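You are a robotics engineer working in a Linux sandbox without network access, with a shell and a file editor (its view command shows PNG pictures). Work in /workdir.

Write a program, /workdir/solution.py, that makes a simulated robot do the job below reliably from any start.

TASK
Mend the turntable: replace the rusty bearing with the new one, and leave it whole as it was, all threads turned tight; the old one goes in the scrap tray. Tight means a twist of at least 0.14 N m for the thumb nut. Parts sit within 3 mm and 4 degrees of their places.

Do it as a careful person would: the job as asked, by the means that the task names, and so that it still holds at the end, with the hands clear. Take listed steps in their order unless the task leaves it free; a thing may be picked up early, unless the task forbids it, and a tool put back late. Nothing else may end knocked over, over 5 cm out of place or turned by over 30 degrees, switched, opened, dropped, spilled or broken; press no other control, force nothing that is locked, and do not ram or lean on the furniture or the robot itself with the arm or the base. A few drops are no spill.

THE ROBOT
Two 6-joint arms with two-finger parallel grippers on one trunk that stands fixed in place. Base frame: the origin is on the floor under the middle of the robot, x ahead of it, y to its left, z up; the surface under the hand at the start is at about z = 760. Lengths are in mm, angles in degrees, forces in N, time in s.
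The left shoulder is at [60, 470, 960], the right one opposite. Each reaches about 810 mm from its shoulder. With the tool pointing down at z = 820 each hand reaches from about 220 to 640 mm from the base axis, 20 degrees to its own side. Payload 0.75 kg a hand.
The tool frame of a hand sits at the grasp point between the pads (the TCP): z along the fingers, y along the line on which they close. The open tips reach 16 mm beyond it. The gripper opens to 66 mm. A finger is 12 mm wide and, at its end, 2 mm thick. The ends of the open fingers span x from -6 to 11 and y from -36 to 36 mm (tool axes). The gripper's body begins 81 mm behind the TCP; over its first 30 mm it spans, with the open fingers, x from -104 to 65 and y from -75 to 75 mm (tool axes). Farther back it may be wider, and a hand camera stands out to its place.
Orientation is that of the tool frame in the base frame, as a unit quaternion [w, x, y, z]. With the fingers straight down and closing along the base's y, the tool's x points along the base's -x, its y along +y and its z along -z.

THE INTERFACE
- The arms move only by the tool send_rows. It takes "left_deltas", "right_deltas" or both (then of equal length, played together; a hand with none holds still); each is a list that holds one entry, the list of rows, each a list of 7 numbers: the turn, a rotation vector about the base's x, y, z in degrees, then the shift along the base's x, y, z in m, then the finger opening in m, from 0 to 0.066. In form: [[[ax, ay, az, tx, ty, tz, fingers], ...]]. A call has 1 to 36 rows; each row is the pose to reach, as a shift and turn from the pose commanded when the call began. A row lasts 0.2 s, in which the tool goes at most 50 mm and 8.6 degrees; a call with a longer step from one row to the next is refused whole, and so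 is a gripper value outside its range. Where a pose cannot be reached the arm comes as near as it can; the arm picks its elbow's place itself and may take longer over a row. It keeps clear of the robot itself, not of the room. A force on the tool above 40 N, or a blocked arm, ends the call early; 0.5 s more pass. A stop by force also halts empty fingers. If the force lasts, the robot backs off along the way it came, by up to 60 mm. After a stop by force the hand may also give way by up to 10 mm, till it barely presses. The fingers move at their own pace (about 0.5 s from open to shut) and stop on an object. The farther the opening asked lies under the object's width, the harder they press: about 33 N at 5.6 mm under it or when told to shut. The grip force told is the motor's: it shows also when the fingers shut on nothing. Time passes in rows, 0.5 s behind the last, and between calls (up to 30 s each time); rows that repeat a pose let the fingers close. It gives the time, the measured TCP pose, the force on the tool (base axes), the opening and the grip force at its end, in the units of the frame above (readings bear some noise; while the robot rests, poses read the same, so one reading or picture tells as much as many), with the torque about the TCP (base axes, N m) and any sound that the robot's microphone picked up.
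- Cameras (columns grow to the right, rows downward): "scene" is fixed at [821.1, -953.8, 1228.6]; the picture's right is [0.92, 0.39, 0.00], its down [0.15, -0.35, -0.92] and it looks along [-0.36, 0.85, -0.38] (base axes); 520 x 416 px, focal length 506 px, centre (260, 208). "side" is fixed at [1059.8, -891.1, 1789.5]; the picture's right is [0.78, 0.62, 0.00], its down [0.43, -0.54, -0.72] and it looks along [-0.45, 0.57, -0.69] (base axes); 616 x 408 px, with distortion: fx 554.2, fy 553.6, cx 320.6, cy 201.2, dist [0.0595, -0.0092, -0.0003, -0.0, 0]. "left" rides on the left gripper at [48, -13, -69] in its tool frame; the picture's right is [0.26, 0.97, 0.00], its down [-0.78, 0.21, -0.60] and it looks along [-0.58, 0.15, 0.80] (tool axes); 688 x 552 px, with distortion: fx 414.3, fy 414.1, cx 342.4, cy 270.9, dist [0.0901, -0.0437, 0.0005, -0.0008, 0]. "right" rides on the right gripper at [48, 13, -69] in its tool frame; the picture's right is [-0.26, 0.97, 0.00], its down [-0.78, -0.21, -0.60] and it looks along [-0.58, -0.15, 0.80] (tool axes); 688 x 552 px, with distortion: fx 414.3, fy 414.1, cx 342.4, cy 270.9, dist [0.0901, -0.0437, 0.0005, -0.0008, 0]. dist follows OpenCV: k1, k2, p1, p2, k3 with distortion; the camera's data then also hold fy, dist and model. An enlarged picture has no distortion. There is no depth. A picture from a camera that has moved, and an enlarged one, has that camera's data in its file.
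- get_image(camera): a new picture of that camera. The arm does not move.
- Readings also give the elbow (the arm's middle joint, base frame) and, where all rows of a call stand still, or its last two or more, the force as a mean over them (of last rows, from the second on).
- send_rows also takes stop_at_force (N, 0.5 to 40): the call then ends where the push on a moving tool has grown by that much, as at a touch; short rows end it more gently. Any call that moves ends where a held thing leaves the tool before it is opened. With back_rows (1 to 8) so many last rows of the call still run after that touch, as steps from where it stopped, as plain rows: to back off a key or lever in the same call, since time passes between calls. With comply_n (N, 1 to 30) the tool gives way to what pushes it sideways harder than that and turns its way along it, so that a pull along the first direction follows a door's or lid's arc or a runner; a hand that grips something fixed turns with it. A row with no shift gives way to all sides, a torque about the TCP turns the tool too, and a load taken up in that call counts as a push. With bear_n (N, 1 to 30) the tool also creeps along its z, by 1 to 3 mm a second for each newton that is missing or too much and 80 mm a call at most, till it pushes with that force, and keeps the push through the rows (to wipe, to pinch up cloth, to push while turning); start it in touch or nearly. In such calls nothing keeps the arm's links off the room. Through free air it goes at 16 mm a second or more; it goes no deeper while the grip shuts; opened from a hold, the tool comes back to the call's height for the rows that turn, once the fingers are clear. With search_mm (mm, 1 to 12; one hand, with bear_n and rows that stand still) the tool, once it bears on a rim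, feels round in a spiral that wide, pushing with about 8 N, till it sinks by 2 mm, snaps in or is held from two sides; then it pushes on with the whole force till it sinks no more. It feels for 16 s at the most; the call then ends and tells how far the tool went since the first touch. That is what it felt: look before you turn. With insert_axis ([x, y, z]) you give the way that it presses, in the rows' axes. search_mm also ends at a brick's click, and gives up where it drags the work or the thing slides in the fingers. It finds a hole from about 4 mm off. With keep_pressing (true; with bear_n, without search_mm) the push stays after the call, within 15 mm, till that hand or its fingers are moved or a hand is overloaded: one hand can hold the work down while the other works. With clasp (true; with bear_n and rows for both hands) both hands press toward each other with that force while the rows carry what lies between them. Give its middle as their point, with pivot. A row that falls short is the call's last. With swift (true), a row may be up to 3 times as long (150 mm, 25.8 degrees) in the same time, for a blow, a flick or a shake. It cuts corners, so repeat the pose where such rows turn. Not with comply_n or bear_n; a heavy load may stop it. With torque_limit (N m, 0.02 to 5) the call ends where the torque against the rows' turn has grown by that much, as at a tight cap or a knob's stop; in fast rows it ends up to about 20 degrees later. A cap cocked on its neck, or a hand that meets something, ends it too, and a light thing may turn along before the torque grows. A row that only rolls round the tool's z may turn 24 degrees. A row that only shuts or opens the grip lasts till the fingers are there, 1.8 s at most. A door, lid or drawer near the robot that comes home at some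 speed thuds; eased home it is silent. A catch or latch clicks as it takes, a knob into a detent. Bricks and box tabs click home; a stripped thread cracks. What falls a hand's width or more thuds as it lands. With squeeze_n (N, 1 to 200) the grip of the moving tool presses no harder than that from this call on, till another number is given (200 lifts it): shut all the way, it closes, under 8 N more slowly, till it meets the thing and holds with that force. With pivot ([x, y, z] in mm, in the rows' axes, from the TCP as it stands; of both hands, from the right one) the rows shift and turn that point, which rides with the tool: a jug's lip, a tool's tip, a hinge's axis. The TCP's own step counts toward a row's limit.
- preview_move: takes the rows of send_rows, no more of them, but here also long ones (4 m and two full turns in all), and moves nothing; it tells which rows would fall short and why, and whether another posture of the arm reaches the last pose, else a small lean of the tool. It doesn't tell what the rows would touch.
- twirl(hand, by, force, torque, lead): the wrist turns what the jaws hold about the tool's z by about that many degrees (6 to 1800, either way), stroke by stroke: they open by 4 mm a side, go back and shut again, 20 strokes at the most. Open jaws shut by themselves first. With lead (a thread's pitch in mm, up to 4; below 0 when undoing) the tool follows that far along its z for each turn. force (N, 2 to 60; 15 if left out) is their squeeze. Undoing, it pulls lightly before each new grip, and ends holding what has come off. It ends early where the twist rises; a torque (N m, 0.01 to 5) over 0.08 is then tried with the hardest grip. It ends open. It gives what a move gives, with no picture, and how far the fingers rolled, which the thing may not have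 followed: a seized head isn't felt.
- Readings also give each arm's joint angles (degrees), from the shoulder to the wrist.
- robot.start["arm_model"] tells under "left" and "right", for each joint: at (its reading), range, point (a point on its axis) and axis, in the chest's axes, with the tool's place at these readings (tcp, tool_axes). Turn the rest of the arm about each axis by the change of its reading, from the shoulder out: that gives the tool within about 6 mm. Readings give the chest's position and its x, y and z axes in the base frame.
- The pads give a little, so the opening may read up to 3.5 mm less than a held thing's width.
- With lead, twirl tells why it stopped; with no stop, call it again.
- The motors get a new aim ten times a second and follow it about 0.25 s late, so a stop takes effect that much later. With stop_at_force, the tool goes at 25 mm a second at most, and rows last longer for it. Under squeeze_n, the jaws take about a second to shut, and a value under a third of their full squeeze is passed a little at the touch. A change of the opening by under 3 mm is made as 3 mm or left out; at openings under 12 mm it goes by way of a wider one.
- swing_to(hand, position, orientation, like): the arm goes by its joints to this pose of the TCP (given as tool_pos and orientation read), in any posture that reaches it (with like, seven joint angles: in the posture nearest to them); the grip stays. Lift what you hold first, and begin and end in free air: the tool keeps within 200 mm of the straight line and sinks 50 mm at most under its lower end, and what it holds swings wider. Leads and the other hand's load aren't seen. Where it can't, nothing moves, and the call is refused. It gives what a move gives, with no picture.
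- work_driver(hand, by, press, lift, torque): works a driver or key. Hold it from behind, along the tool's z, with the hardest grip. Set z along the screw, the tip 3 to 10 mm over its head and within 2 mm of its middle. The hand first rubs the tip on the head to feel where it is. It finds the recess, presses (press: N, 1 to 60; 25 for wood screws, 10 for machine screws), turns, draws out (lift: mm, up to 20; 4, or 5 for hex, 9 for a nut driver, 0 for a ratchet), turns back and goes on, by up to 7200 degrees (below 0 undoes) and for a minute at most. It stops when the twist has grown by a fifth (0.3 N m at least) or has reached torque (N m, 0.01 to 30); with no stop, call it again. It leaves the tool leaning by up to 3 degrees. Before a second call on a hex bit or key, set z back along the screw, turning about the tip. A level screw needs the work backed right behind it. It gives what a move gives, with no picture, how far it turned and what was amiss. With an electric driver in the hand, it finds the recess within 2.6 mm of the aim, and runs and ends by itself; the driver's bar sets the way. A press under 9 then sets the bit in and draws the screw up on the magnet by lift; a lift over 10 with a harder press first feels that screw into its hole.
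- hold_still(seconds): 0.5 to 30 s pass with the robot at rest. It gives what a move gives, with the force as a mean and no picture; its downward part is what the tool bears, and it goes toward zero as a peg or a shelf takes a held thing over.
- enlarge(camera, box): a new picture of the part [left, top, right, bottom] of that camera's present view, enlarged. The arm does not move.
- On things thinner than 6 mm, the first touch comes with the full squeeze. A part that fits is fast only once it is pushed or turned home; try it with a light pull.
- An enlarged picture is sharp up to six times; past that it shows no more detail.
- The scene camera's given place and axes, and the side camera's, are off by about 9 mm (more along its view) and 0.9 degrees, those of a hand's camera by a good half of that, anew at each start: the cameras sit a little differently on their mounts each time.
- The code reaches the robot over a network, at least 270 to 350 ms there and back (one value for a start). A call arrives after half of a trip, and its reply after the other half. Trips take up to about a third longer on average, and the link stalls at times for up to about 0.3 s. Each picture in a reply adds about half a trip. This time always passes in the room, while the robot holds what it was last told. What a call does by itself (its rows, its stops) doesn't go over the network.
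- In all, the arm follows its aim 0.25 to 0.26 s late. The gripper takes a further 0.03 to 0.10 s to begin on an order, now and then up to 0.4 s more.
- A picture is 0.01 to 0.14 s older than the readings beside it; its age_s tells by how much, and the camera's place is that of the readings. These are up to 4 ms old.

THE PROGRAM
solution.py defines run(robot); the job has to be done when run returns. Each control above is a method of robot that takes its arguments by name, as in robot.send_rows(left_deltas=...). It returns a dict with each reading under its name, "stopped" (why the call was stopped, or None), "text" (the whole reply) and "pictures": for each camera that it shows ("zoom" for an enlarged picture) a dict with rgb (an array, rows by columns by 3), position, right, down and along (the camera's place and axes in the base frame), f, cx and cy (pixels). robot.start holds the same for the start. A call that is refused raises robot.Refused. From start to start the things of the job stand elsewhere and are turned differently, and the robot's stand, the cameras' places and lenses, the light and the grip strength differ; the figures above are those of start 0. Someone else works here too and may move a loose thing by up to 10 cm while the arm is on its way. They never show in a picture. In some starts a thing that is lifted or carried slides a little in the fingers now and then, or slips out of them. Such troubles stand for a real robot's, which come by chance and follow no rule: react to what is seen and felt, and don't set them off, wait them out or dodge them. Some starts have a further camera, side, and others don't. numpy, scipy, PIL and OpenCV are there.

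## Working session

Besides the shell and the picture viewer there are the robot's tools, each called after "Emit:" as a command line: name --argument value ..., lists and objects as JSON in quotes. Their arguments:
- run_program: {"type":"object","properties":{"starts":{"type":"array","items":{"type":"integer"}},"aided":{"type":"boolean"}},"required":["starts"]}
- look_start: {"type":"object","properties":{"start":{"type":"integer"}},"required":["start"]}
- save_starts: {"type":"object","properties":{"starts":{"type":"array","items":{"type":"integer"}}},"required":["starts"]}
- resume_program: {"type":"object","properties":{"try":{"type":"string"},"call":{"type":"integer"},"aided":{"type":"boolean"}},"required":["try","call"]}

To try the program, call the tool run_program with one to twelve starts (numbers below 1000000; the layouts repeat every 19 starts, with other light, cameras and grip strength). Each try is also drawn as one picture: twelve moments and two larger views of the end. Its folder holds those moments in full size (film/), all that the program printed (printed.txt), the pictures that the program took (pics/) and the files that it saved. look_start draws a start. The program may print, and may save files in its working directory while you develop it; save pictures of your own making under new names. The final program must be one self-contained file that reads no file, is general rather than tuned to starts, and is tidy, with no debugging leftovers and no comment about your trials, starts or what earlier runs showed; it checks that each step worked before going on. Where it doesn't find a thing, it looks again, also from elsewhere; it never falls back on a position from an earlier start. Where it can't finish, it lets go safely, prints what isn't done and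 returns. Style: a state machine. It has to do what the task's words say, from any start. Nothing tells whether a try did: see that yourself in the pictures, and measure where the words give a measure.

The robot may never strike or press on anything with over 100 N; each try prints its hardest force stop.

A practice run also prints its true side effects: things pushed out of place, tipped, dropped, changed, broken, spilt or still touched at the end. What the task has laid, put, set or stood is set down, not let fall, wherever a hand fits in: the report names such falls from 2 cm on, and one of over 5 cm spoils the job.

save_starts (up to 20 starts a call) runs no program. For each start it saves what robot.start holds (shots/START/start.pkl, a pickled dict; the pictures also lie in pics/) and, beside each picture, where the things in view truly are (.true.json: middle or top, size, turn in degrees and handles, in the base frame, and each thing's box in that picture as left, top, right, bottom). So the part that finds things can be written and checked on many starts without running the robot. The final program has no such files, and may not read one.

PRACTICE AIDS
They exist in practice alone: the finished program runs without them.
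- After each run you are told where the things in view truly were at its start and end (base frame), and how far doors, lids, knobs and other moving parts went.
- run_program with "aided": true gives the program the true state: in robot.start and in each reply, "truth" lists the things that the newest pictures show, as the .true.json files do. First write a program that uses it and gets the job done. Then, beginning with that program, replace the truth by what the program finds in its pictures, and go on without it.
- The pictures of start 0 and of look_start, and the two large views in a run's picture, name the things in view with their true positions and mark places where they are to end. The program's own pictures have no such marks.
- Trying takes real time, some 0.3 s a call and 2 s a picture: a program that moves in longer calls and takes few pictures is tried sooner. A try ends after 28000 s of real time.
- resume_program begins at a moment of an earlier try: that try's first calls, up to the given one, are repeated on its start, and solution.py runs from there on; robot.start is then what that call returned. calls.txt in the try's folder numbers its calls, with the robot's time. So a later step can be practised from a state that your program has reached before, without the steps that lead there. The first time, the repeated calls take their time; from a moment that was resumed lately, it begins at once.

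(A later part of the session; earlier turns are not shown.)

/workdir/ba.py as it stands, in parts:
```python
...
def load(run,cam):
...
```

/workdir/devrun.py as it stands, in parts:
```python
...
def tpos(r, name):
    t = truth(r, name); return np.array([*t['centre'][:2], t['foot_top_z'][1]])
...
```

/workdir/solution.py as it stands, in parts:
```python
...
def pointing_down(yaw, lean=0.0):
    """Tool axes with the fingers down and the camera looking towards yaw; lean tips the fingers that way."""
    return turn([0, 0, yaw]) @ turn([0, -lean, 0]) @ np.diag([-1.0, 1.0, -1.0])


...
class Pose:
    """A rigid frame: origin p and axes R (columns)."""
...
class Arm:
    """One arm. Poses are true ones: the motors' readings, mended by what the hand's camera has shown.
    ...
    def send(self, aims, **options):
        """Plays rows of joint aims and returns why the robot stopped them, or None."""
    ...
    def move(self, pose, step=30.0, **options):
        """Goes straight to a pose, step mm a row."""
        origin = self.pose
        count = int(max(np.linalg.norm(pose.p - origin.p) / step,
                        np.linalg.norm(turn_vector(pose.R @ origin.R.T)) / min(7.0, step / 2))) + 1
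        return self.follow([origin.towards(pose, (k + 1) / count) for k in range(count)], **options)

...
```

```bash
cd /workdir; cat src/c_arm.py src/d_parts.py devrun.py dev.py e4.py
```

```text
# ---------------------------------------------------------------- arms

JOINTS = [0, 1, 3, 4, 5, 6]     # the third reading is no joint
TIP = 16.0                      # the fingertips' reach beyond the TCP
WIDE = 66.0


def finger_outline(opening):
    """The straight edges of both fingers that the hand's camera sees, in tool axes."""
    front, back = np.array([7.95, opening / 2 - 0.1, TIP]), np.array([-2.15, opening / 2 - 0.1, TIP])
    outer = front + [0, 1.6, 0]
    edges = [(outer, outer + [5.75, 13.4, -30], 20), (front, back, 10), (back, back + [-10.55, 2.9, -30], 20)]
    return join([line(a * [1, k, 1], b * [1, k, 1], n) for k in (-1, 1) for a, b, n in edges])


def finger_hulls(opening):
    blade = np.array([[8, 0, TIP], [-2.2, 0, TIP], [8, 1.6, TIP], [18, 24, -36], [18, 5, -36],
                      [-23, 6, -44], [-23, 27, -44]])
    root = np.array([[18, 5, -34], [26, 5, -40], [28, 5, -50], [26, 28, -40], [28, 30, -50], [18, 26, -34],
                     [-23, 6, -44], [-23, 30, -50], [-28, 7, -62], [15, 7, -62]])
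    return [(part + [0, opening / 2, 0]) * [1, k, 1] for k in (-1, 1) for part in (blade, root)]


class Arm:
    """One arm. Poses are true ones: the motors' readings, mended by what the hand's camera has shown.

    A joint only moves once its aim lies beyond its friction, so each aim is sent ahead by that much.
    """

    def __init__(self, robot, side):
        self.robot, self.side = robot, side
        start, model = robot.start, robot.start["arm_model"][side]
        chest = np.array(start["chest position"])
        self.zero = np.array(model["at"])[JOINTS]
        self.limits = np.array(model["range"])[JOINTS]
        self.axes = unit(np.array(model["axis"])[JOINTS])
        self.points = np.array(model["point"])[JOINTS] + chest
        self.home = Pose(np.array(model["tcp"]) + chest, Rotation.from_matrix(np.array(model["tool_axes"]).T).as_matrix())
        self.shoulder = self.points[1]
        self.outward = np.sign(self.shoulder[1])
        camera = View(start["pictures"][side]).stated
        self.mount = self.stated_mount = Pose([48, -13 * self.outward, -69], self.home.R.T @ camera.R)
        self.camera_bias = camera.p - (self.home * self.mount).p
        self.offsets = np.zeros(6)
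        self.doubt = np.diag(np.square([0.5, 1.0, 1.5, 2.5, 2.5, 3.5]))
        self.q = self.zero.copy()
        self.read(start)
        self.aim = self.q.copy()
        self.sag = np.array([0.0, 0.0, -0.75, 0.0, 0.25, 0.0])
        self.friction = np.array([0.17, 1.15, 0.5, 0.2, 0.3, 0.25])
        self.grip = WIDE

    # -- kinematics

    def chain(self, q):
        """The tool's pose at these joint angles, and its change (mm, degrees) per degree of each."""
        link, axes, points = Pose(np.zeros(3)), [], []
        for axis, point, angle in zip(self.axes, self.points, q - self.zero):
            axes.append(link.R @ axis)
            points.append(link.to_outer(point))
            rotation = turn(axis * angle)
            link = link * Pose(point - rotation @ point, rotation)
        tool = link * self.home
        return tool, np.vstack([np.radians(np.cross(axes, tool.p - points)).T, np.transpose(axes)])

    def solve(self, pose, near):
        """Joint angles of a pose in the posture of near, or None."""
        q = np.array(near, float)
        for _ in range(60):
            tool, jacobian = self.chain(q)
            miss = np.append(pose.p - tool.p, turn_vector(pose.R @ tool.R.T))
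            if np.abs(miss).max() < 1e-3:
                return q
            step = np.linalg.solve(jacobian.T @ jacobian + 1e-5 * np.eye(6), jacobian.T @ miss)
            q += step * min(1.0, 15 / np.abs(step).max())
            q[2] = max(q[2], 4.0)
        return None

    @property
    def pose(self):
        return self.chain(self.q + self.offsets)[0]

    # -- readings

    def read(self, reply):
        key = self.side + "_"
        q = np.array(reply[key + "joint angles"])[JOINTS]
        tool, jacobian = self.chain(q)
        rows = np.vstack([jacobian[:3] / 0.2, np.eye(6) / 0.04])
        misses = np.append((np.array(reply[key + "tool_pos"]) - tool.p) / 0.2, np.zeros(6))
        self.q = q + np.linalg.lstsq(rows, misses, rcond=None)[0]
        self.opening = reply[key + "grip_width"]
        self.grip_force = reply[key + "gripper_force"]
        self.moment = np.array(reply[key + "moment"])
        self.reply = reply

    def look(self):
        view = View(self.robot.get_image(camera=self.side)["pictures"][self.side])
        stated_tool = view.stated.shifted(-self.camera_bias) * self.stated_mount.inverse()
        q = self.solve(stated_tool, self.q)
        if q is not None:
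            self.q = q
        view.pose = self.pose * self.mount
        view.opening = self.opening
        return view

    def look_past_fingers(self):
        view = self.look()
        for hull in finger_hulls(self.opening):
            view.hide(self.mount.to_inner(hull))
        return view

    # -- calibration

    def fit_mount(self, views):
        """Finds the camera's true place on the hand from the fingers' outlines."""
        shifts = lattice(np.arange(-15, 15.1, 1.5), np.arange(-15, 15.1, 1.5), np.arange(-15, 15.1, 1.5))
        score = 0
        for view in views:
            points, tangents = finger_outline(view.opening)
            seen = self.stated_mount.to_inner(points[None, ::2] - shifts[:, None])
            score = score + view.agreement(seen, tangents[::2] @ self.stated_mount.R, 4)

        def mount(x):
            return Pose(self.stated_mount.p + x[:3], turn(x[3:]) @ self.stated_mount.R)

        def shape(view):
            points, tangents = finger_outline(view.opening)
            return lambda x: (mount(x).to_inner(points), tangents @ mount(x).R)

        found = fit_outlines([(view, shape(view)) for view in views], np.append(shifts[score.argmax()], np.zeros(3)),
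                             [30, 30, 30, 1, 1, 1], (12, 8, 5, 3, 2, 2))
        if found.support > 0.7:
            self.mount = mount(found.x)
        return found.support > 0.7

    def calibrate(self, view, seen, level, place=None, blur=(0.3, 0.15)):
        """Mends the joints' offsets so that a disc that was seen lies flat at its level (and place).

        Returns the disc's pose under the new offsets.
        """
        in_camera = view.pose.inverse() * seen
        known = slice(0 if place is not None else 2, 5)
        wanted = np.array([*(seen.p if place is None else place)[:2], level, 0, 0])

        def miss(offsets):
            disc = self.chain(self.q + offsets)[0] * self.mount * in_camera
            return (np.append(disc.p, np.degrees(disc.axis[:2])) - wanted)[known]

        self.doubt += np.eye(6) * 0.12 ** 2
        noise = np.diag(np.square([blur[0]] * 3 + [blur[1]] * 2))[known, known]
        slopes = np.stack([(miss(self.offsets + step) - miss(self.offsets)) / 0.01 for step in 0.01 * np.eye(6)], 1)
        gain = self.doubt @ slopes.T @ np.linalg.inv(slopes @ self.doubt @ slopes.T + noise)
        before = self.offsets
        for _ in range(3):
            self.offsets = before - gain @ (miss(self.offsets) - slopes @ (self.offsets - before))
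        self.doubt -= gain @ slopes @ self.doubt
        view.pose = self.pose * self.mount
        return view.pose * in_camera

    # -- motion

    def send(self, aims, **options):
        """Plays rows of joint aims and returns why the robot stopped them, or None."""
        for first in range(0, len(aims), 36):
            origin, rows = self.chain(self.aim)[0], []
            for aim in aims[first:first + 36]:
                pose = self.chain(aim)[0]
                rows.append([*turn_vector(pose.R @ origin.R.T).tolist(), *((pose.p - origin.p) / 1000).tolist(),
                             self.grip / 1000])
            self.read(self.robot.send_rows(**{self.side + "_deltas": [rows]}, **options))
            self.aim = aim
            if self.reply["stopped"]:
                self.aim = self.q + self.sag
                return self.reply["stopped"]
        return None

    def follow(self, poses, learn=True, **options):
        """Goes through true poses, one a row. Returns why it was stopped, or None."""
        goal, aim, way, aims = self.q, self.aim, np.zeros(6), []
        for pose in poses:
            q = self.solve(pose, goal + self.offsets)
            if q is None or np.any(q - self.offsets < self.limits[:, 0]) or np.any(q - self.offsets > self.limits[:, 1]):
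                raise Trouble("the %s arm can't reach %s" % (self.side, np.round(pose.p)))
            change = q - self.offsets - goal
            moving = np.abs(change) > 0.04
            way = np.where(moving, np.sign(change), way)
            goal = np.where(moving, goal + change, goal)
            ahead = np.where(moving, goal + self.sag + way * self.friction, aim)
            slack = np.where(moving, ahead - change - aim, 0)
            if np.abs(slack).max() > 0.7 and not aims:
                aims.append(aim + 0.8 * slack)
            count = self.rows_needed(aims[-1] if aims else aim, ahead)
            origin = aims[-1] if aims else aim
            aims += [origin + (ahead - origin) * (k + 1) / count for k in range(count)]
            aim = ahead
        before = self.q
        stopped = self.send(aims, **options)
        if learn and not stopped:
            self.learn_friction(way, self.q - before, len(poses) > 1)
        return stopped

    def rows_needed(self, a, b):
        a, b = self.chain(a)[0], self.chain(b)[0]
        return int(max(np.linalg.norm(b.p - a.p) / 46, np.linalg.norm(turn_vector(b.R @ a.R.T)) / 8)) + 1

    def learn_friction(self, way, moved, long_move):
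        lead = self.aim - self.q - self.sag
        surprise = lead - way * self.friction
        dragged = (way != 0) & ((way * moved > 0.08) | long_move | (way * surprise > 0))
        surprise = np.where(dragged, surprise, lead - np.clip(lead, -self.friction, self.friction))
        self.sag += 0.6 * surprise
        self.friction = np.clip(self.friction + 0.2 * way * surprise * dragged, 0.05, [0.4, 2.2, 1.0, 0.5, 0.6, 0.5])

    def move(self, pose, step=30.0, **options):
        """Goes straight to a pose, step mm a row."""
        origin = self.pose
        count = int(max(np.linalg.norm(pose.p - origin.p) / step,
                        np.linalg.norm(turn_vector(pose.R @ origin.R.T)) / min(7.0, step / 2))) + 1
        return self.follow([origin.towards(pose, (k + 1) / count) for k in range(count)], **options)

    def settle(self, pose, within=0.6, step=15.0, tries=6):
        """Goes to a pose in free air and trims till the fingertips are within so many mm."""
        for _ in range(tries):
            now = self.pose
            miss = (now.p + TIP * now.axis - pose.p - TIP * pose.axis) * [1, 1, 0.6]
            if np.linalg.norm(miss) < within and np.linalg.norm(turn_vector(pose.R @ now.R.T)) < within:
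                return True
            if self.move(pose, step):
                raise Trouble("the %s arm ran into something" % self.side)
        return False

    def set_grip(self, opening, rows=2, **options):
        self.grip = float(np.clip(opening, 0, WIDE))
        return self.send([self.aim] * rows, **options)


# ---------------------------------------------------------------- the round parts

class Part:
    """A round part. Its frame lies in the middle of its top, with z along its axis.

    rims are circles (radius, z) that show all round, skirts are circles that show on the camera's side only,
    and shafts are cylinders (radius, z, z) that show as two lines.
    """

    def __init__(self, name, radius, height, rims, skirts=(), shafts=()):
        self.name, self.radius, self.height = name, radius, height
        self.rims, self.skirts, self.shafts = rims, skirts, shafts

    def outline(self, eye):
        """The edges that show from eye, in the part's frame."""
        side, distance = bearing_of(eye), max(np.hypot(eye[0], eye[1]), 1e-6)

        def half_seen(radius):
            return np.degrees(np.arccos(min(radius / distance, 1.0)))

        edges = [arc(radius, z, int(16 + 1.4 * radius)) for radius, z in self.rims]
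        edges += [arc(radius, z, int((16 + 1.4 * radius) * half_seen(radius) / 180), side, half_seen(radius))
                  for radius, z in self.skirts if half_seen(radius) > 30]
        for radius, low, high in self.shafts:
            for sign in (-1, 1):
                foot = radius * heading(side + sign * half_seen(radius))
                edges.append(line(foot + low * UP, foot + high * UP, int(3 + (high - low) / 3)))
        return join(edges)


Sighting = namedtuple("Sighting", "pose support visible")


def refine(view, part, guess, shift=(20, 20, 20), tilt=5.0, reaches=(8, 5, 3, 2), prior=None):
    """Fits a part's pose to the edges near a guess; shift and tilt say how far it may leave the prior."""
    prior = prior or guess
    points, tangents = part.outline(guess.to_inner(view.pose.p))

    def pose(x):
        return Pose(guess.p + x[:3], guess.R @ turn([x[3], x[4], 0]))

    def shape(x):
        placed = view.pose.inverse() * pose(x)
        return placed.to_outer(points), tangents @ placed.R.T

    lean = turn_vector(turn_onto(UP, guess.R.T @ prior.axis))
    found = fit_outlines([(view, shape)], np.zeros(5), [*shift, tilt, tilt], reaches, np.append(prior.p - guess.p, lean[:2]))
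    return Sighting(pose(found.x), found.support, found.visible)


def candidates(view, part, guess, across, rise=0.0, count=4):
    """The places within across mm of a guess (and rise mm above or below) where a part's outline fits best."""
    pixel = np.linalg.norm(guess.p - view.pose.p) / view.focal[0]
    step = max(3.5 * pixel, across / 45)
    steps = np.arange(-(across // step), across // step + 1) * step
    heights = np.linspace(-rise, rise, 1 + 2 * int(np.ceil(rise * part.radius / (3.5 * view.focal[0] * pixel ** 2))))
    ray = (guess.p - view.pose.p) / min(guess.p[2] - view.pose.p[2], -30)
    grid = lattice(steps, steps, heights)
    shifts = grid * [1, 1, 0] + grid[:, 2:] * ray
    points, tangents = part.outline(guess.to_inner(view.pose.p))
    every = len(points) // 50 + 1
    points, tangents = view.pose.to_inner(guess.to_outer(points[::every])), tangents[::every] @ guess.R.T @ view.pose.R
    blur = float(np.clip(np.round(0.6 * step / pixel), 2, 6))
    score = np.concatenate([view.agreement(points + block[:, None] @ view.pose.R, tangents, blur)
                            for block in np.array_split(shifts, len(shifts) // 4000 + 1)])
    found = []
    for _ in range(count):
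        best = score.argmax()
        found.append(guess.shifted(shifts[best]))
        score[np.linalg.norm(grid[:, :2] - grid[best, :2], axis=1) < 2.2 * step] = -np.inf
    return found


def search(view, part, guess, across, rise=0.0, tilt=1.0):
    """The best fit of a part around a guess."""
    found = [refine(view, part, start, (50, 50, max(rise, 0.3)), tilt, (10, 6, 4, 2, 2), at_level(start, guess.p[2]))
             for start in candidates(view, part, guess, across, rise)]
    return max(found, key=lambda sighting: sighting.support * sighting.visible ** 0.5)


def at_level(pose, z):
    return Pose(at_height(pose.p, z), pose.R)


BAT = Part("wooden bat", 78, 22, rims=[(77.9, -1.0), (21.75, -1.3)], skirts=[(77.9, -21.5)])


# ---- development harness
import pickle, traceback, time
np.set_printoptions(suppress=True, precision=2, linewidth=200)
LOG = []
def truth(r, name):
    for t in r.get('truth') or []:
        if t['name'] == name: return t
def tpos(r, name):
    t = truth(r, name); return np.array([*t['centre'][:2], t['foot_top_z'][1]])
def err(arm, pose):
    n = arm.pose; return np.r_[n.p - pose.p, turn_vector(n.R @ pose.R.T)]
def instrument(robot):
    look, send = Arm.look, Arm.send
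    def look2(self):
        v = look(self)
        LOG.append(dict(kind='pic', side=self.side, cam=(v.pose.p, v.pose.R), mount=(self.mount.p, self.mount.R), w=self.opening, q=self.q.copy(), offsets=self.offsets.copy(), n=len(LOG)))
        return v
    def send2(self, aims, **o):
        q0 = self.q.copy(); a0 = self.aim.copy(); s = send(self, aims, **o)
        LOG.append(dict(kind='rows', side=self.side, q0=q0, a0=a0, aims=np.array(aims), q=self.q.copy(), sag=self.sag.copy(), fr=self.friction.copy(), o=o, pose=(self.pose.p, self.pose.R), r={k: v for k, v in self.reply.items() if k != 'pictures'}))
        if s: print('STOP', s)
        return s
    Arm.look, Arm.send = look2, send2
    LOG.append(dict(kind='start', r={k: v for k, v in robot.start.items() if k != 'pictures'}))
def run(robot):
    instrument(robot)
    try: main(robot)
    except Exception: print(traceback.format_exc())
    pickle.dump(LOG, open('log.pkl', 'wb'))
import glob,pickle,json,os
for f in sorted(glob.glob('/workdir/src/[a-f]_*.py')): exec(compile(open(f).read(),f,'exec'))
np.set_printoptions(suppress=True,precision=2,linewidth=200)
def picture(f):
    p=json.load(open(f[:-4]+'.json'));p['rgb']=cv2.imread(f)[...,::-1].copy();return p
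def pics(run): return sorted(glob.glob(run+'/pics/*.png'),key=lambda f:int(os.path.basename(f).split('_')[0]))
def loadrun(run):
    L=pickle.load(open(run+'/log.pkl','rb'));P=[e for e in L if e['kind']=='pic'];F=[f for f in pics(run) if '/000_' not in f]
    for e,f in zip(P,F): e['file']=f;e['view']=View(picture(f))
    return L,P
def draw(view,ptsets,out=None,gamma=0.8,scale=1):
    im=(255*(view.rgb[...,::-1]/255)**gamma).astype(np.uint8).copy();im[view.hidden>0]//=2
    im=cv2.resize(im,None,fx=scale,fy=scale,interpolation=cv2.INTER_CUBIC)
    for k,P in enumerate(ptsets):
        for u in (view.pixels(P)+0.5)*scale-0.5: cv2.circle(im,(int(u[0]*16),int(u[1]*16)),14,[(0,255,0),(255,0,255),(255,255,0)][k%3],-1,cv2.LINE_AA,4)
    if out: cv2.imwrite(out,im)
    return im
def tile(ims,cols,out,w=None):
    if w: ims=[cv2.resize(i,(w,int(i.shape[0]*w/i.shape[1])),interpolation=cv2.INTER_AREA) for i in ims]
    H=max(i.shape[0] for i in ims);W=max(i.shape[1] for i in ims);M=np.zeros((H*((len(ims)+cols-1)//cols),W*cols,3),np.uint8)
    for k,i in enumerate(ims): M[k//cols*H:k//cols*H+i.shape[0],k%cols*W:k%cols*W+i.shape[1]]=i
    cv2.imwrite(out,M)
def main(robot):
    L=Arm(robot,'left');R=Arm(robot,'right');c=tpos(robot.start,'wooden bat')
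    R.move(Pose([260,-190,1080],pointing_down(0)))
    L.move(Pose(at_height(c+[-40,90,0],1000),pointing_down(-30,-10)))
    v1=L.look();L.set_grip(30);v2=L.look();L.set_grip(66)
    print('mount',L.fit_mount([v1,v2]),L.mount.p,turn_vector(L.mount.R@L.stated_mount.R.T))
    place=None;g=Pose(c)
    for d,yaw,lean in (([-20,40,130],-30,-15),([-50,0,90],0,0),([0,70,80],-90,0),([0,0,60],-45,0)):
        L.move(Pose(c+d,pointing_down(yaw,lean)));v=L.look_past_fingers()
        s=search(v,BAT,g,25,12,5);print(s.pose.p,s.pose.axis,s.support,s.visible)
        g=L.calibrate(v,s.pose,878,place);place=g.p;print('   ',g.p,g.axis,L.offsets)
    rng=np.random.default_rng(0);base=at_height(place,935)
    for i in range(14):
        T=Pose(base+rng.uniform(-1,1,3)*(3 if i%2 else 15),pointing_down(-45))
        for k in range(4):
            L.move(T,10);print(i,k,err(L,T))
        print('   sag',L.sag,'fr',L.friction)
    for z in list(range(905,966,6))+list(range(965,904,-6)):
        T=Pose(at_height(base,z),pointing_down(-45));L.move(T,10);print('z',z,err(L,T))
```

```bash
cd /workdir; head -60 runs/006_start8/printed.txt; ls runs/006_start8 runs/006_start8/pics; head -30 runs/006_start8/calls.txt
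```

```text
mount True [ 50.92  -8.65 -69.83] [-0.23  0.5   0.21]
[430.38  72.23 878.98] [0.03 0.03 1.  ] 0.9605263157894737 0.8888888888888888
    [440.64  80.74 878.  ] [0. 0. 1.] [-0.    0.   -0.04 -2.26 -0.17  1.16]
[438.15  81.56 877.78] [0.01 0.01 1.  ] 0.8595505617977528 0.8811881188118812
    [440.63  80.75 878.03] [0. 0. 1.] [ 0.    0.27 -0.47 -2.71  0.06 -0.59]
[441.12  79.02 878.17] [ 0. -0.  1.] 0.7616279069767442 0.8472906403940886
    [440.64  80.63 878.06] [ 0. -0.  1.] [-0.13 -0.11  0.2  -2.79 -0.4  -1.48]
[441.34  81.34 878.54] [-0.  0.  1.] 0.9655172413793104 0.6783625730994152
    [440.6   80.73 878.  ] [-0.  0.  1.] [-0.08  0.    0.09 -2.69 -0.31 -1.45]
0 0 [ 0.83 -4.45 -1.04 -0.66 -0.49 -0.16]
0 1 [-2.55  3.31 -4.37  0.63  0.48 -0.14]
0 2 [1.51 0.47 1.07 0.02 0.17 0.15]
0 3 [ 2.16 -0.02 -0.73 -0.42 -0.27  0.36]
   sag [ 0.34 -0.89 -0.6  -0.93  0.26  0.29] fr [0.13 1.22 0.4  0.07 0.26 0.15]
1 0 [-0.61  0.98  0.27 -0.2  -0.04 -0.06]
1 1 [-0.33  0.24  1.8   0.47  0.17 -0.02]
1 2 [ 1.81 -2.08  2.23 -0.13 -0.41 -0.12]
1 3 [ 1.04 -0.4  -1.31 -0.02 -0.17 -0.12]
   sag [ 0.27 -1.14  0.19 -0.66 -0.15  0.34] fr [0.14 1.17 0.29 0.11 0.18 0.1 ]
2 0 [-0.74  1.69 -3.2   0.01  0.3  -0.04]
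2 1 [-1.27  1.74 -0.06  0.21  0.35 -0.02]
2 2 [ 1.2  -1.29  3.52 -0.41 -0.26  0.04]
2 3 [-0.56  0.38 -5.03  0.15  0.14 -0.01]
   sag [ 0.42 -0.87 -0.76 -0.91  0.37  0.51] fr [0.13 1.26 0.28 0.11 0.15 0.08]
3 0 [-0.58  1.27  0.67  0.35  0.06  0.06]
3 1 [-0.32  0.26  1.    0.13 -0.    0.05]
3 2 [ 0.02 -1.33 -0.6  -0.18 -0.19 -0.01]
3 3 [-0.17 -0.38 -0.82 -0.03 -0.02  0.05]
   sag [ 0.38 -0.79 -0.83 -0.84  0.34  0.3 ] fr [0.14 1.29 0.28 0.13 0.1  0.12]
4 0 [-2.33  0.12  0.8  -0.01 -0.01 -0.13]
4 1 [-1.2  -1.01 -0.38  0.01  0.01  0.08]
4 2 [ 0.39 -0.05 -0.53  0.03  0.03  0.26]
4 3 [0.33 0.4  2.92 0.08 0.07 0.19]
   sag [ 0.2  -0.6  -0.86 -0.84  0.08  0.05] fr [0.13 1.46 0.71 0.13 0.38 0.19]
5 0 [ 2.96  0.24  0.65 -0.22 -0.24 -0.1 ]
5 1 [ 0.61  1.72  0.48 -0.1  -0.09 -0.06]
5 2 [ 0.9  -0.81  0.24 -0.13 -0.   -0.19]
5 3 [-0.5  -1.42 -0.11 -0.12 -0.1   0.13]
   sag [ 0.47 -0.69 -0.56 -0.85  0.09  0.37] fr [0.13 1.38 0.6  0.13 0.31 0.16]
6 0 [-2.01  0.2  -0.75  0.39  0.07 -0.01]
6 1 [ 0.48 -2.64 -1.47 -0.26 -0.25  0.07]
6 2 [0.02 1.51 0.72 0.11 0.24 0.08]
6 3 [-0.64  0.55 -1.76  0.15 -0.   -0.03]
   sag [ 0.31 -0.72 -0.58 -0.78  0.25  0.12] fr [0.07 1.34 0.48 0.11 0.13 0.14]
7 0 [ 0.34 -1.15  2.08 -0.01 -0.02 -0.3 ]
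7 1 [ 0.3  -0.86  0.7  -0.07 -0.09 -0.19]
7 2 [ 0.38 -0.2  -0.92 -0.08 -0.08 -0.13]
7 3 [-0.18  0.21  2.95  0.05  0.05  0.06]
   sag [ 0.24 -0.95  0.37 -0.77 -0.37  0.4 ] fr [0.1  1.41 0.24 0.12 0.05 0.14]
8 0 [-0.3   0.67 -6.64  0.38  0.36  0.18]
8 1 [-0.4   0.5   1.32 -0.12  0.    0.19]
8 2 [ 0.31  1.37 -0.23  0.17  0.03  0.05]
8 3 [ 1.16  0.41 -0.63  0.12  0.12  0.27]
   sag [ 0.32 -1.12 -0.02 -0.71 -0.05  0.14] fr [0.11 1.24 0.38 0.1  0.16 0.16]
9 0 [-1.24  0.2   0.37 -0.02  0.27  0.15]
9 1 [ 0.44 -0.74  0.55 -0.36 -0.22 -0.23]
9 2 [ 0.59  0.36  0.42 -0.13 -0.1  -0.07]
9 3 [-0.09  1.27  0.22  0.12  0.14  0.04]
   sag [ 0.38 -0.79 -0.44 -0.79  0.17  0.32] fr [0.13 1.29 0.45 0.12 0.1  0.18]
10 0 [-0.76 -1.07  1.99 -0.19 -0.2  -0.11]
runs/006_start8:
calls.txt
film
film.png
log.pkl
pics
printed.txt
solution.py

runs/006_start8/pics:
000_left.json
000_left.png
000_right.json
000_right.png
000_scene.json
000_scene.png
000_side.json
000_side.png
003_left.json
003_left.png
006_left.json
006_left.png
009_left.json
009_left.png
012_left.json
012_left.png
014_left.json
014_left.png
017_left.json
017_left.png
1 1.8 s send_rows
2 3.9 s send_rows
3 4.2 s get_image
4 5.9 s send_rows
5 6.3 s get_image
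6 8.1 s send_rows
7 10.1 s send_rows
8 10.5 s get_image
9 12.9 s send_rows
10 13.3 s get_image
11 17.0 s send_rows
12 17.4 s get_image
13 20.2 s send_rows
14 20.6 s get_image
15 22.7 s send_rows
16 24.0 s send_rows
17 25.3 s send_rows
18 26.6 s send_rows
19 28.1 s send_rows
20 29.4 s send_rows
21 30.7 s send_rows
22 31.8 s send_rows
23 33.3 s send_rows
24 34.4 s send_rows
25 35.4 s send_rows
26 36.8 s send_rows
27 37.9 s send_rows
28 39.1 s send_rows
29 40.1 s send_rows
30 41.2 s send_rows
```

View /workdir/start0/pics/000_side.png

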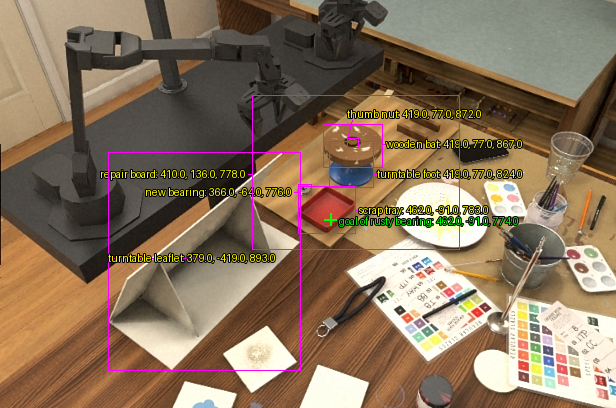

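View /workdir/start0/pics/000_scene.png

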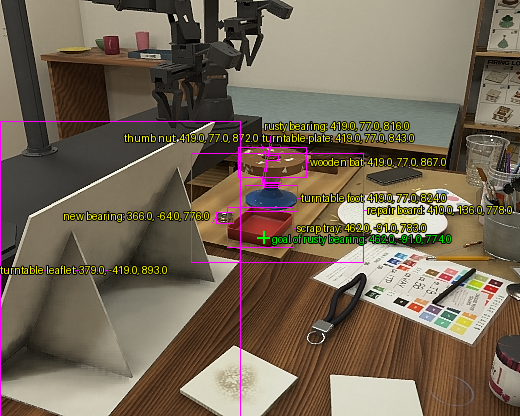

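```bash
cd /workdir; cat > an5.py <<'EOF'
from dev import *
L=pickle.load(open('runs/006_start8/log.pkl','rb'))
R=[e for e in L if e['kind']=='rows' and e['side']=='left']
print(R[10]['r']['text'])
for e in R[6:70]:
    a=e['aims'][-1]
    print(len(e['aims']),'da',a-e['a0'],'dq',e['q']-e['q0'],'lead',a-e['q'])
EOF
python3 an5.py
```

```text
t: 26.6
left_tool_pos: [439.1, 67.2, 921.3]
left_orientation: [-0.008, 0.368, 0.929, -0.023]
left_contact_force: [20.0, -21.6, 3.1]
left_moment: [0.26, 0.14, -0.02]
left_grip_width: 66.0
left_gripper_force: 0.0
left_joint angles: [45.7, 44.4, 0.0, 47.9, 2.8, 87.5, 2.4]
left_elbow: [236.0, 288.9, 1132.8]
right_tool_pos: [257.7, -191.9, 1087.4]
right_orientation: [0.004, -0.001, 1.0, 0.006]
right_contact_force: [4.0, 4.8, 1.0]
right_moment: [-0.01, -0.02, 0.0]
right_grip_width: 66.0
right_gripper_force: 0.0
right_joint angles: [54.5, -3.8, 0.0, 89.2, 0.1, 93.8, 54.4]
right_elbow: [83.1, -437.8, 1263.0]
left joints allow a turn about the tool's z of: [170.0, -170.0]
chest position: [-0.1, -0.0, 960.0]
chest axes: [[1.0, 0.0, 0.0], [0.0, 1.0, 0.0], [0.0, 0.0, 1.0]]
8 da [  5.96  15.29 -20.25  -0.48   6.53  52.  ] dq [  5.89  11.89 -17.53  -0.73   4.73  51.62] lead [ 0.4   0.82 -1.48 -0.89  0.27  0.52]
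4 da [-1.01  2.63 -1.44 -0.18 -2.45 -1.16] dq [-0.72  3.03 -1.94 -0.16 -1.87 -0.85] lead [ 0.08  0.39 -0.91 -0.98 -0.28  0.06]
2 da [-0.18 -3.01  2.15 -0.09  1.5  -0.05] dq [-0.23 -0.68  1.89 -0.21  0.38 -0.2 ] lead [ 0.13 -1.94 -0.66 -0.85  0.83  0.21]
2 da [ 0.    2.91 -2.46  0.23  0.29  0.46] dq [-0.17  0.73 -2.38  0.21  1.    0.1 ] lead [ 0.3   0.24 -0.73 -0.84  0.13  0.57]
2 da [ 0.2  -2.75  1.59 -0.19 -1.3   0.03] dq [-0.01 -0.41  1.09 -0.   -1.3   0.2 ] lead [ 0.51 -2.11 -0.24 -1.02  0.13  0.41]
3 da [ 0.01 -3.53  3.21 -0.05  1.23 -0.54] dq [ 0.01 -4.01  4.01  0.    0.32 -0.4 ] lead [ 0.51 -1.62 -1.04 -1.08  1.04  0.26]
2 da [ 0.06  2.65 -1.14 -0.09  0.41  0.35] dq [ 0.15  0.83 -1.79 -0.32  1.59  0.2 ] lead [ 0.42  0.2  -0.39 -0.85 -0.14  0.42]
2 da [-0.32 -2.38  0.85  0.26 -1.16 -0.28] dq [ 0.01  0.07 -0.21  0.   -0.69 -0.1 ] lead [ 0.1  -2.26  0.67 -0.59 -0.6   0.24]
1 da [-0.07 -0.32  0.93  0.16 -0.3   0.  ] dq [-0.1  -0.24  1.11  0.1  -0.63 -0.1 ] lead [ 0.13 -2.35  0.5  -0.53 -0.27  0.34]
2 da [-0.82  2.44 -0.73  0.08  0.51 -0.81] dq [-0.97 -0.17  0.9   0.31 -0.36 -0.9 ] lead [ 0.27  0.26 -1.13 -0.76  0.6   0.43]
1 da [ 0.34  0.18 -0.82 -0.31  0.46  0.29] dq [ 0.08  0.01 -0.62 -0.11  0.78  0.1 ] lead [ 0.54  0.44 -1.33 -0.95  0.28  0.62]
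1 da [ 0.06  0.18 -0.33 -0.08 -0.66  0.08] dq [ 0.04  0.22 -1.09  0.01 -0.    0.1 ] lead [ 0.56  0.39 -0.57 -1.05 -0.38  0.59]
2 da [ 0.    0.    1.43 -0.09 -0.16  0.  ] dq [ 0.05  0.08  1.49 -0.12 -0.89  0.  ] lead [ 0.51  0.31 -0.64 -1.02  0.35  0.59]
1 da [ 0.44  0.97 -2.15  0.    0.82  0.41] dq [ 0.42  0.79 -1.71 -0.19  1.    0.5 ] lead [ 0.53  0.49 -1.08 -0.82  0.18  0.5 ]
1 da [ 0.    0.08 -0.04  0.23 -0.44 -0.2 ] dq [ 0.02  0.06 -0.16  0.1  -0.09 -0.  ] lead [ 0.51  0.51 -0.96 -0.7  -0.17  0.3 ]
1 da [ 0.    0.03  0.63  0.08 -0.2  -0.07] dq [ 0.06  0.07  0.18  0.09 -0.6   0.  ] lead [ 0.45  0.47 -0.51 -0.71  0.23  0.23]
1 da [-0.27  0.   -0.56  0.    0.41 -0.07] dq [-0.06 -0.01  0.06  0.02  0.17 -0.  ] lead [ 0.24  0.49 -1.14 -0.73  0.47  0.16]
3 da [  0.79   6.06 -13.2    0.     7.18   0.72] dq [  0.68   5.34 -12.05  -0.01   6.73   0.5 ] lead [ 0.35  1.21 -2.29 -0.72  0.92  0.38]
1 da [-0.34  0.57 -0.95  0.    0.39  0.  ] dq [-0.    0.67 -1.03 -0.    0.39  0.2 ] lead [ 0.02  1.11 -2.21 -0.72  0.92  0.18]
1 da [-0.13  0.03 -0.12  0.    0.08 -0.25] dq [-0.19  0.22 -0.39  0.    0.2  -0.  ] lead [ 0.08  0.92 -1.94 -0.72  0.8  -0.08]
2 da [ 0.   -2.95  1.19  0.   -0.47 -0.19] dq [-0.02  0.08 -0.81 -0.01  0.8  -0.1 ] lead [ 0.1  -2.11  0.06 -0.71 -0.47 -0.16]
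3 da [-0.21 -7.31 15.2   0.   -7.98 -0.34] dq [-0.42 -7.14 14.89 -0.01 -8.18 -0.7 ] lead [ 0.31 -2.28  0.37 -0.71 -0.27  0.2 ]
1 da [ 0.35 -0.18  0.42  0.    0.    0.51] dq [ 0.06 -0.59  1.09  0.02 -0.31  0.1 ] lead [ 0.6  -1.86 -0.31 -0.73  0.05  0.6 ]
2 da [ 0.14  3.15 -1.86  0.    0.76  0.19] dq [ 0.14  0.63 -1.09  0.08  0.5   0.  ] lead [ 0.61  0.66 -1.08 -0.8   0.31  0.79]
2 da [ 0.   -2.96  1.6  -0.25 -0.81  0.19] dq [ 0.18 -0.22  0.47 -0.07 -0.31  0.5 ] lead [ 0.43 -2.07  0.05 -0.99 -0.19  0.47]
3 da [ 0.67  3.11  2.12  0.   -2.33  0.43] dq [ 0.72  0.25  2.43 -0.23 -2.19  0.6 ] lead [ 0.38  0.78 -0.27 -0.76 -0.33  0.3 ]
2 da [-0.34  0.07 -1.33  0.26 -0.09 -0.41] dq [-0.06  0.4  -0.59  0.21 -0.5  -0.  ] lead [ 0.1   0.45 -1.   -0.71  0.08 -0.11]
2 da [-0.13 -2.92  1.2   0.    0.81 -0.18] dq [-0.3 -0.4  0.3  0.1  0.7 -0.3] lead [ 0.28 -2.08 -0.1  -0.81  0.2   0.01]
2 da [ 0.29  2.71  0.   -0.27 -0.63  0.35] dq [ 0.2  -0.01  0.48 -0.2  -0.61  0.1 ] lead [ 0.37  0.64 -0.58 -0.88  0.18  0.26]
3 da [-0.72 -2.78 -3.49  0.31  3.22 -0.83] dq [-0.52  0.16 -3.91  0.09  3.62 -0.8 ] lead [ 0.17 -2.31 -0.17 -0.66 -0.22  0.22]
1 da [-0.05 -0.22  1.32  0.   -0.54  0.38] dq [-0.01 -0.15  0.54 -0.01 -0.48  0.1 ] lead [ 0.14 -2.38  0.61 -0.65 -0.28  0.5 ]
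1 da [-0.04 -0.1   0.28  0.   -0.09  0.11] dq [-0.06 -0.11  0.5   0.01 -0.4  -0.  ] lead [ 0.16 -2.37  0.39 -0.67  0.03  0.61]
1 da [ 0.    0.   -0.81  0.    0.29  0.11] dq [ 0.01 -0.05 -0.65  0.01  0.88  0.2 ] lead [ 0.15 -2.32  0.22 -0.67 -0.56  0.53]
3 da [-0.1   5.13 -6.49  0.    4.21 -0.42] dq [-0.12  2.66 -5.68 -0.01  3.48  0.  ] lead [ 0.17  0.16 -0.58 -0.66  0.17  0.11]
2 da [ 0.   -2.95 -0.56  0.    0.39 -0.13] dq [-0.02 -0.61 -0.4   0.09  0.41  0.  ] lead [ 0.18 -2.18 -0.74 -0.76  0.16 -0.02]
2 da [ 0.    2.83 -0.24 -0.22  0.07 -0.13] dq [-0.05  0.21 -0.09 -0.18  0.11 -0.2 ] lead [ 0.23  0.43 -0.9  -0.8   0.12  0.06]
1 da [ 0.2   0.07 -0.17  0.27  0.    0.42] dq [-0.03  0.47 -0.78  0.09  0.34  0.2 ] lead [ 0.46  0.04 -0.29 -0.62 -0.22  0.27]
3 da [-0.43 -4.02  6.16  0.   -4.06 -0.74] dq [-0.18 -1.76  5.69  0.21 -3.94 -0.3 ] lead [ 0.21 -2.23  0.19 -0.82 -0.35 -0.17]
2 da [ 0.    2.52 -0.82 -0.2  -0.11 -0.12] dq [-0.02 -0.06  0.07 -0.11 -0.6  -0.4 ] lead [ 0.22  0.35 -0.7  -0.92  0.14  0.11]
1 da [ 0.    0.15 -0.19 -0.08  0.56  0.48] dq [-0.06  0.06 -0.09 -0.09  0.28  0.1 ] lead [ 0.29  0.44 -0.81 -0.91  0.43  0.49]
1 da [ 0.23  0.1  -0.12  0.    0.15  0.12] dq [-0.02  0.03 -0.01 -0.    0.33  0.1 ] lead [ 0.53  0.52 -0.91 -0.91  0.24  0.51]
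2 da [ 0.19  1.76 -0.93  0.   -1.19  0.16] dq [ 0.35  1.54 -0.89 -0.02 -1.11  0.2 ] lead [ 0.37  0.74 -0.95 -0.89  0.16  0.47]
1 da [-0.32  0.19 -0.05  0.    0.24  0.  ] dq [-0.04  0.09 -0.02 -0.08 -0.11  0.1 ] lead [ 0.09  0.84 -0.99 -0.81  0.52  0.37]
1 da [-0.08  0.12 -0.04  0.23  0.17 -0.37] dq [-0.06  0.07 -0.   -0.02  0.01 -0.1 ] lead [ 0.08  0.89 -1.03 -0.56  0.67  0.1 ]
1 da [ 0.    0.06 -0.04  0.09  0.16  0.  ] dq [-0.03  0.03  0.23  0.02 -0.09 -0.  ] lead [ 0.11  0.92 -1.29 -0.49  0.91  0.1 ]
3 da [ 0.3  -4.55  2.25  0.07  0.62  0.  ] dq [ 0.15 -1.32  0.48  0.38  1.59  0.  ] lead [ 0.26 -2.3   0.48 -0.81 -0.06  0.1 ]
1 da [-0.3  -0.34  0.52 -0.44 -0.82  0.  ] dq [-0.07 -0.48  0.71 -0.29 -0.3  -0.1 ] lead [ 0.03 -2.16  0.28 -0.96 -0.58  0.2 ]
2 da [ 0.    2.98 -1.36  0.   -0.49  0.4 ] dq [-0.03  0.14  0.02 -0.11 -0.9   0.1 ] lead [ 0.05  0.68 -1.1  -0.85 -0.18  0.49]
2 da [ 0.   -2.97 -0.07  0.2   0.46  0.  ] dq [-0.08 -0.03 -0.34  0.01  0.07  0.2 ] lead [ 0.13 -2.25 -0.82 -0.66  0.2   0.29]
3 da [-0.75 -2.91  3.92  0.07  0.56 -1.07] dq [-0.62 -3.12  3.21  0.19  0.32 -0.6 ] lead [ 0.01 -2.05 -0.11 -0.78  0.44 -0.18]
2 da [ 0.    3.   -1.43 -0.28  0.22 -0.24] dq [-0.09  0.63 -0.87 -0.3   0.71 -0.5 ] lead [ 0.1   0.33 -0.67 -0.76 -0.06  0.08]
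2 da [ 0.23 -3.02  1.21  0.28 -0.6   0.57] dq [-0.08 -0.9   1.27  0.11 -1.13  0.4 ] lead [ 0.4  -1.78 -0.74 -0.59  0.46  0.26]
2 da [ 0.11  2.86 -1.24  0.07  0.59 -0.49] dq [ 0.05  0.76 -1.11  0.08  0.81 -0.2 ] lead [ 0.47  0.32 -0.87 -0.6   0.24 -0.03]
2 da [ 0.95  2.13 -1.37  0.   -0.98  1.21] dq [ 0.9   1.86 -0.98  0.1  -0.71  0.5 ] lead [ 0.51  0.58 -1.26 -0.7  -0.03  0.68]
1 da [ 0.05  0.17 -0.28 -0.16 -0.17  0.3 ] dq [ 0.15  0.34 -0.64 -0.08 -0.1   0.6 ] lead [ 0.41  0.41 -0.91 -0.78 -0.1   0.38]
2 da [-0.4  -2.5   0.7   0.   -0.09 -0.57] dq [-0.22  0.   -0.18 -0.01  0.12 -0.2 ] lead [ 0.23 -2.09 -0.03 -0.77 -0.31  0.01]
1 da [ 0.39 -0.1   0.37  0.   -0.19  0.  ] dq [ 0.11 -0.04  0.31  0.   -0.32 -0.2 ] lead [ 0.5  -2.15  0.04 -0.77 -0.18  0.21]
4 da [ 0.    3.32  4.03  0.   -4.74  0.35] dq [ 0.07  0.54  4.2  -0.01 -4.77  0.  ] lead [ 0.44  0.62 -0.13 -0.76 -0.15  0.56]
1 da [-0.31  0.03 -1.59  0.    1.31  0.12] dq [-0.05  0.05 -0.41  0.02  0.96  0.1 ] lead [ 0.18  0.6  -1.31 -0.78  0.21  0.58]
2 da [ 0.   -2.74 -1.3   0.    1.09  0.04] dq [-0.07 -0.39 -1.38  0.08  1.12  0.1 ] lead [ 0.25 -1.75 -1.24 -0.85  0.18  0.52]
2 da [ 0.    2.59 -0.94 -0.06  1.04 -0.5 ] dq [ 0.    0.06 -0.61  0.    0.51 -0.4 ] lead [ 0.24  0.78 -1.56 -0.92  0.71  0.42]
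1 da [ 0.    0.   -1.23 -0.07  1.49  0.59] dq [-0.08  0.21 -1.5   0.01  1.79  0.2 ] lead [ 0.32  0.57 -1.29 -1.    0.4   0.81]
2 da [ 0.28 -2.64 -0.86 -0.08  0.93  0.12] dq [-0.    0.05 -2.36 -0.    1.81  0.3 ] lead [ 0.6  -2.11  0.22 -1.08 -0.49  0.63]
1 da [ 0.09 -0.31  0.48 -0.08  0.39 -0.44] dq [ 0.07 -0.03  0.18 -0.01 -0.01 -0.1 ] lead [ 0.62 -2.39  0.52 -1.15 -0.09  0.29]
```

```bash
cd /workdir; cat > e5.py <<'EOF'
def main(robot):
    L=Arm(robot,'left');R=Arm(robot,'right');c=tpos(robot.start,'wooden bat')
    R.move(Pose([260,-190,1080],pointing_down(0)))
    L.move(Pose(c+[0,0,80],pointing_down(-45)))
    def step(d,tag,rows=1):
        q0=L.q.copy();L.send([L.aim+np.array(d,float)]*rows);print(tag,'dq',L.q-q0,'lead',L.aim-L.q)
    step([2,0,0,0,0,0],'J1 big')
    for i in range(14): step([0.03,0,0,0,0,0],'J1')
    step([0,4,-5,0,3,0],'rad big')
    for i in range(3): step([0,0,0,0,0,0],'zero')
    for i in range(4): step([0,0,0,0,0,1.5*(-1)**i],'jig')
    for i in range(14): step([0,0.06,-0.12,0,0.06,0],'rad')
    step([0,-6,10,0,-5,0],'rad back')
    for i in range(3): step([0,0,0,0,0,0],'zero')
    for i in range(4): step([0,0,0,0,0,1.5*(-1)**i],'jig')
    step([0,0,0,0,0,3],'J6 big')
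    for i in range(10): step([0,0,0,0,0,0.1],'J6')
    step([0,0,0,0,-2,0],'J5 big')
    for i in range(10): step([0,0,0,0,-0.06,0],'J5')
EOF
cat src/[a-f]_*.py devrun.py e5.py > solution.py
```

```text
(no output)
```

Emit:
run_program --starts '[8]' --aided true

```text
start 8: the program ran to its end; ended at 79 s after 69 calls; force stops 0; side effects: none; picture: runs/007_start8/film.png
truly, at the start (base frame, mm): turntable foot middle [434.0, 73.0, 824.0], turned -108.0 degrees; new bearing middle [374.0, -150.0, 776.0], turned -100.0 degrees; turntable plate middle [434.0, 73.0, 843.0], turned -108.0 degrees; wooden bat middle [434.0, 73.0, 867.0], turned -108.0 degrees; thumb nut middle [434.0, 73.0, 872.0], turned -108.0 degrees; rusty bearing middle [434.0, 73.0, 816.0], turned -108.0 degrees; whirler scrap top [462.0, -177.0, 774.0], turned -90.0 degrees; scrap tray middle [462.0, -177.0, 783.0], turned -90.0 degrees; repair board middle [401.0, 47.0, 778.0], turned -90.0 degrees
truly, at the end (base frame, mm): turntable foot middle [434.0, 73.0, 824.0], turned -108.0 degrees; new bearing middle [374.0, -150.0, 776.0], turned -100.0 degrees; turntable plate middle [434.0, 73.0, 843.0], turned -108.0 degrees; wooden bat middle [434.0, 73.0, 867.0], turned -108.0 degrees; thumb nut middle [434.0, 73.0, 872.0], turned -108.0 degrees; rusty bearing middle [434.0, 73.0, 816.0], turned -108.0 degrees; whirler scrap top [462.0, -177.0, 774.0], turned -90.0 degrees; repair board middle [401.0, 47.0, 778.0], turned -90.0 degrees; scrap tray middle [462.0, -177.0, 783.0], turned -90.0 degrees; painted plate middle [699.0, -18.0, 771.0], turned -90.0 degrees; phone middle [659.0, 283.0, 765.0], turned -126.0 degrees; palette middle [799.0,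 142.0, 766.0], turned -52.0 degrees
.  ] lead [ 0.38 -2.51  0.79 -0.88 -0.51  0.31]
zero dq [ 0.   -0.02  0.    0.    0.01  0.  ] lead [ 0.38 -2.5   0.79 -0.88 -0.52  0.31]
zero dq [ 0.03 -0.04  0.06 -0.09 -0.02 -0.  ] lead [ 0.35 -2.46  0.72 -0.79 -0.5   0.31]
jig dq [ 0.   -0.09  0.42  0.   -0.39  1.4 ] lead [ 0.35 -2.38  0.31 -0.79 -0.11  0.41]
jig dq [-0.01 -0.05  0.12 -0.   -0.01 -1.  ] lead [ 0.36 -2.32  0.19 -0.79 -0.1  -0.09]
jig dq [-0.   -0.05  0.27 -0.   -0.11  0.8 ] lead [ 0.36 -2.27 -0.08 -0.79  0.    0.61]
jig dq [-0.   -0.04  0.03 -0.   -0.   -0.7 ] lead [ 0.37 -2.23 -0.11 -0.79  0.01 -0.19]
J6 big dq [ 0.02 -0.14  0.1   0.01 -0.07  2.4 ] lead [ 0.35 -2.09 -0.21 -0.79  0.08  0.41]
J6 dq [ 0.   -0.04  0.07  0.   -0.01 -0.  ] lead [ 0.35 -2.05 -0.28 -0.79  0.09  0.51]
J6 dq [ 0.   -0.05  0.02 -0.   -0.01 -0.  ] lead [ 0.35 -2.01 -0.3  -0.79  0.09  0.61]
J6 dq [ 0.   -0.01  0.01  0.    0.01  0.  ] lead [ 0.35 -2.   -0.31 -0.79  0.08  0.71]
J6 dq [-0.02 -0.09  0.09 -0.01 -0.02  0.4 ] lead [ 0.36 -1.91 -0.4  -0.79  0.1   0.41]
J6 dq [-0.   -0.02 -0.01  0.    0.    0.1 ] lead [ 0.36 -1.89 -0.39 -0.79  0.1   0.41]
J6 dq [ 0.03  0.    0.1  -0.09 -0.1  -0.  ] lead [ 0.33 -1.89 -0.5  -0.7   0.19  0.51]
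J6 dq [ 0.01 -0.08  0.09  0.   -0.02 -0.  ] lead [ 0.33 -1.81 -0.59 -0.7   0.21  0.61]
J6 dq [ 0.   -0.03 -0.01  0.    0.01  0.4 ] lead [ 0.33 -1.79 -0.58 -0.7   0.21  0.31]
J6 dq [ 0.03 -0.03 -0.02  0.01 -0.   -0.  ] lead [ 0.3  -1.75 -0.56 -0.71  0.21  0.41]
J6 dq [ 0.   -0.06  0.02 -0.   -0.   -0.  ] lead [ 0.3  -1.69 -0.58 -0.71  0.21  0.51]
J5 big dq [ 0.01  0.01  0.01 -0.03 -1.59  0.  ] lead [ 0.29 -1.7  -0.59 -0.68 -0.19  0.51]
J5 dq [ 0.01 -0.09  0.11  0.   -0.6  -0.  ] lead [ 0.28 -1.61 -0.7  -0.68  0.34  0.51]
J5 dq [ 0.    0.01 -0.1  -0.    0.1  -0.  ] lead [ 0.28 -1.62 -0.6  -0.68  0.18  0.51]
J5 dq [ 0.01 -0.02 -0.02  0.   -0.01 -0.  ] lead [ 0.27 -1.6  -0.58 -0.69  0.13  0.51]
J5 dq [ 0.   -0.03 -0.01  0.    0.1  -0.  ] lead [ 0.27 -1.57 -0.57 -0.69 -0.03  0.51]
J5 dq [-0.01 -0.04 -0.19 -0.01  0.08  0.  ] lead [ 0.28 -1.53 -0.38 -0.68 -0.17  0.51]
J5 dq [ 0.   -0.    0.13  0.2  -0.47  0.  ] lead [ 0.28 -1.53 -0.51 -0.88  0.24  0.51]
J5 dq [-0.03 -0.04  0.06  0.03 -0.02 -0.  ] lead [ 0.31 -1.48 -0.57 -0.91  0.2   0.51]
J5 dq [-0.01 -0.02  0.02 -0.   -0.07  0.  ] lead [ 0.32 -1.46 -0.58 -0.9   0.21  0.51]
J5 dq [-0.   -0.05  0.1  -0.   -0.03 -0.  ] lead [ 0.32 -1.41 -0.69 -0.9   0.17  0.51]
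J5 dq [-0.03  0.02 -0.07  0.09  0.02  0.  ] lead [ 0.36 -1.43 -0.61 -0.99  0.09  0.51]
```

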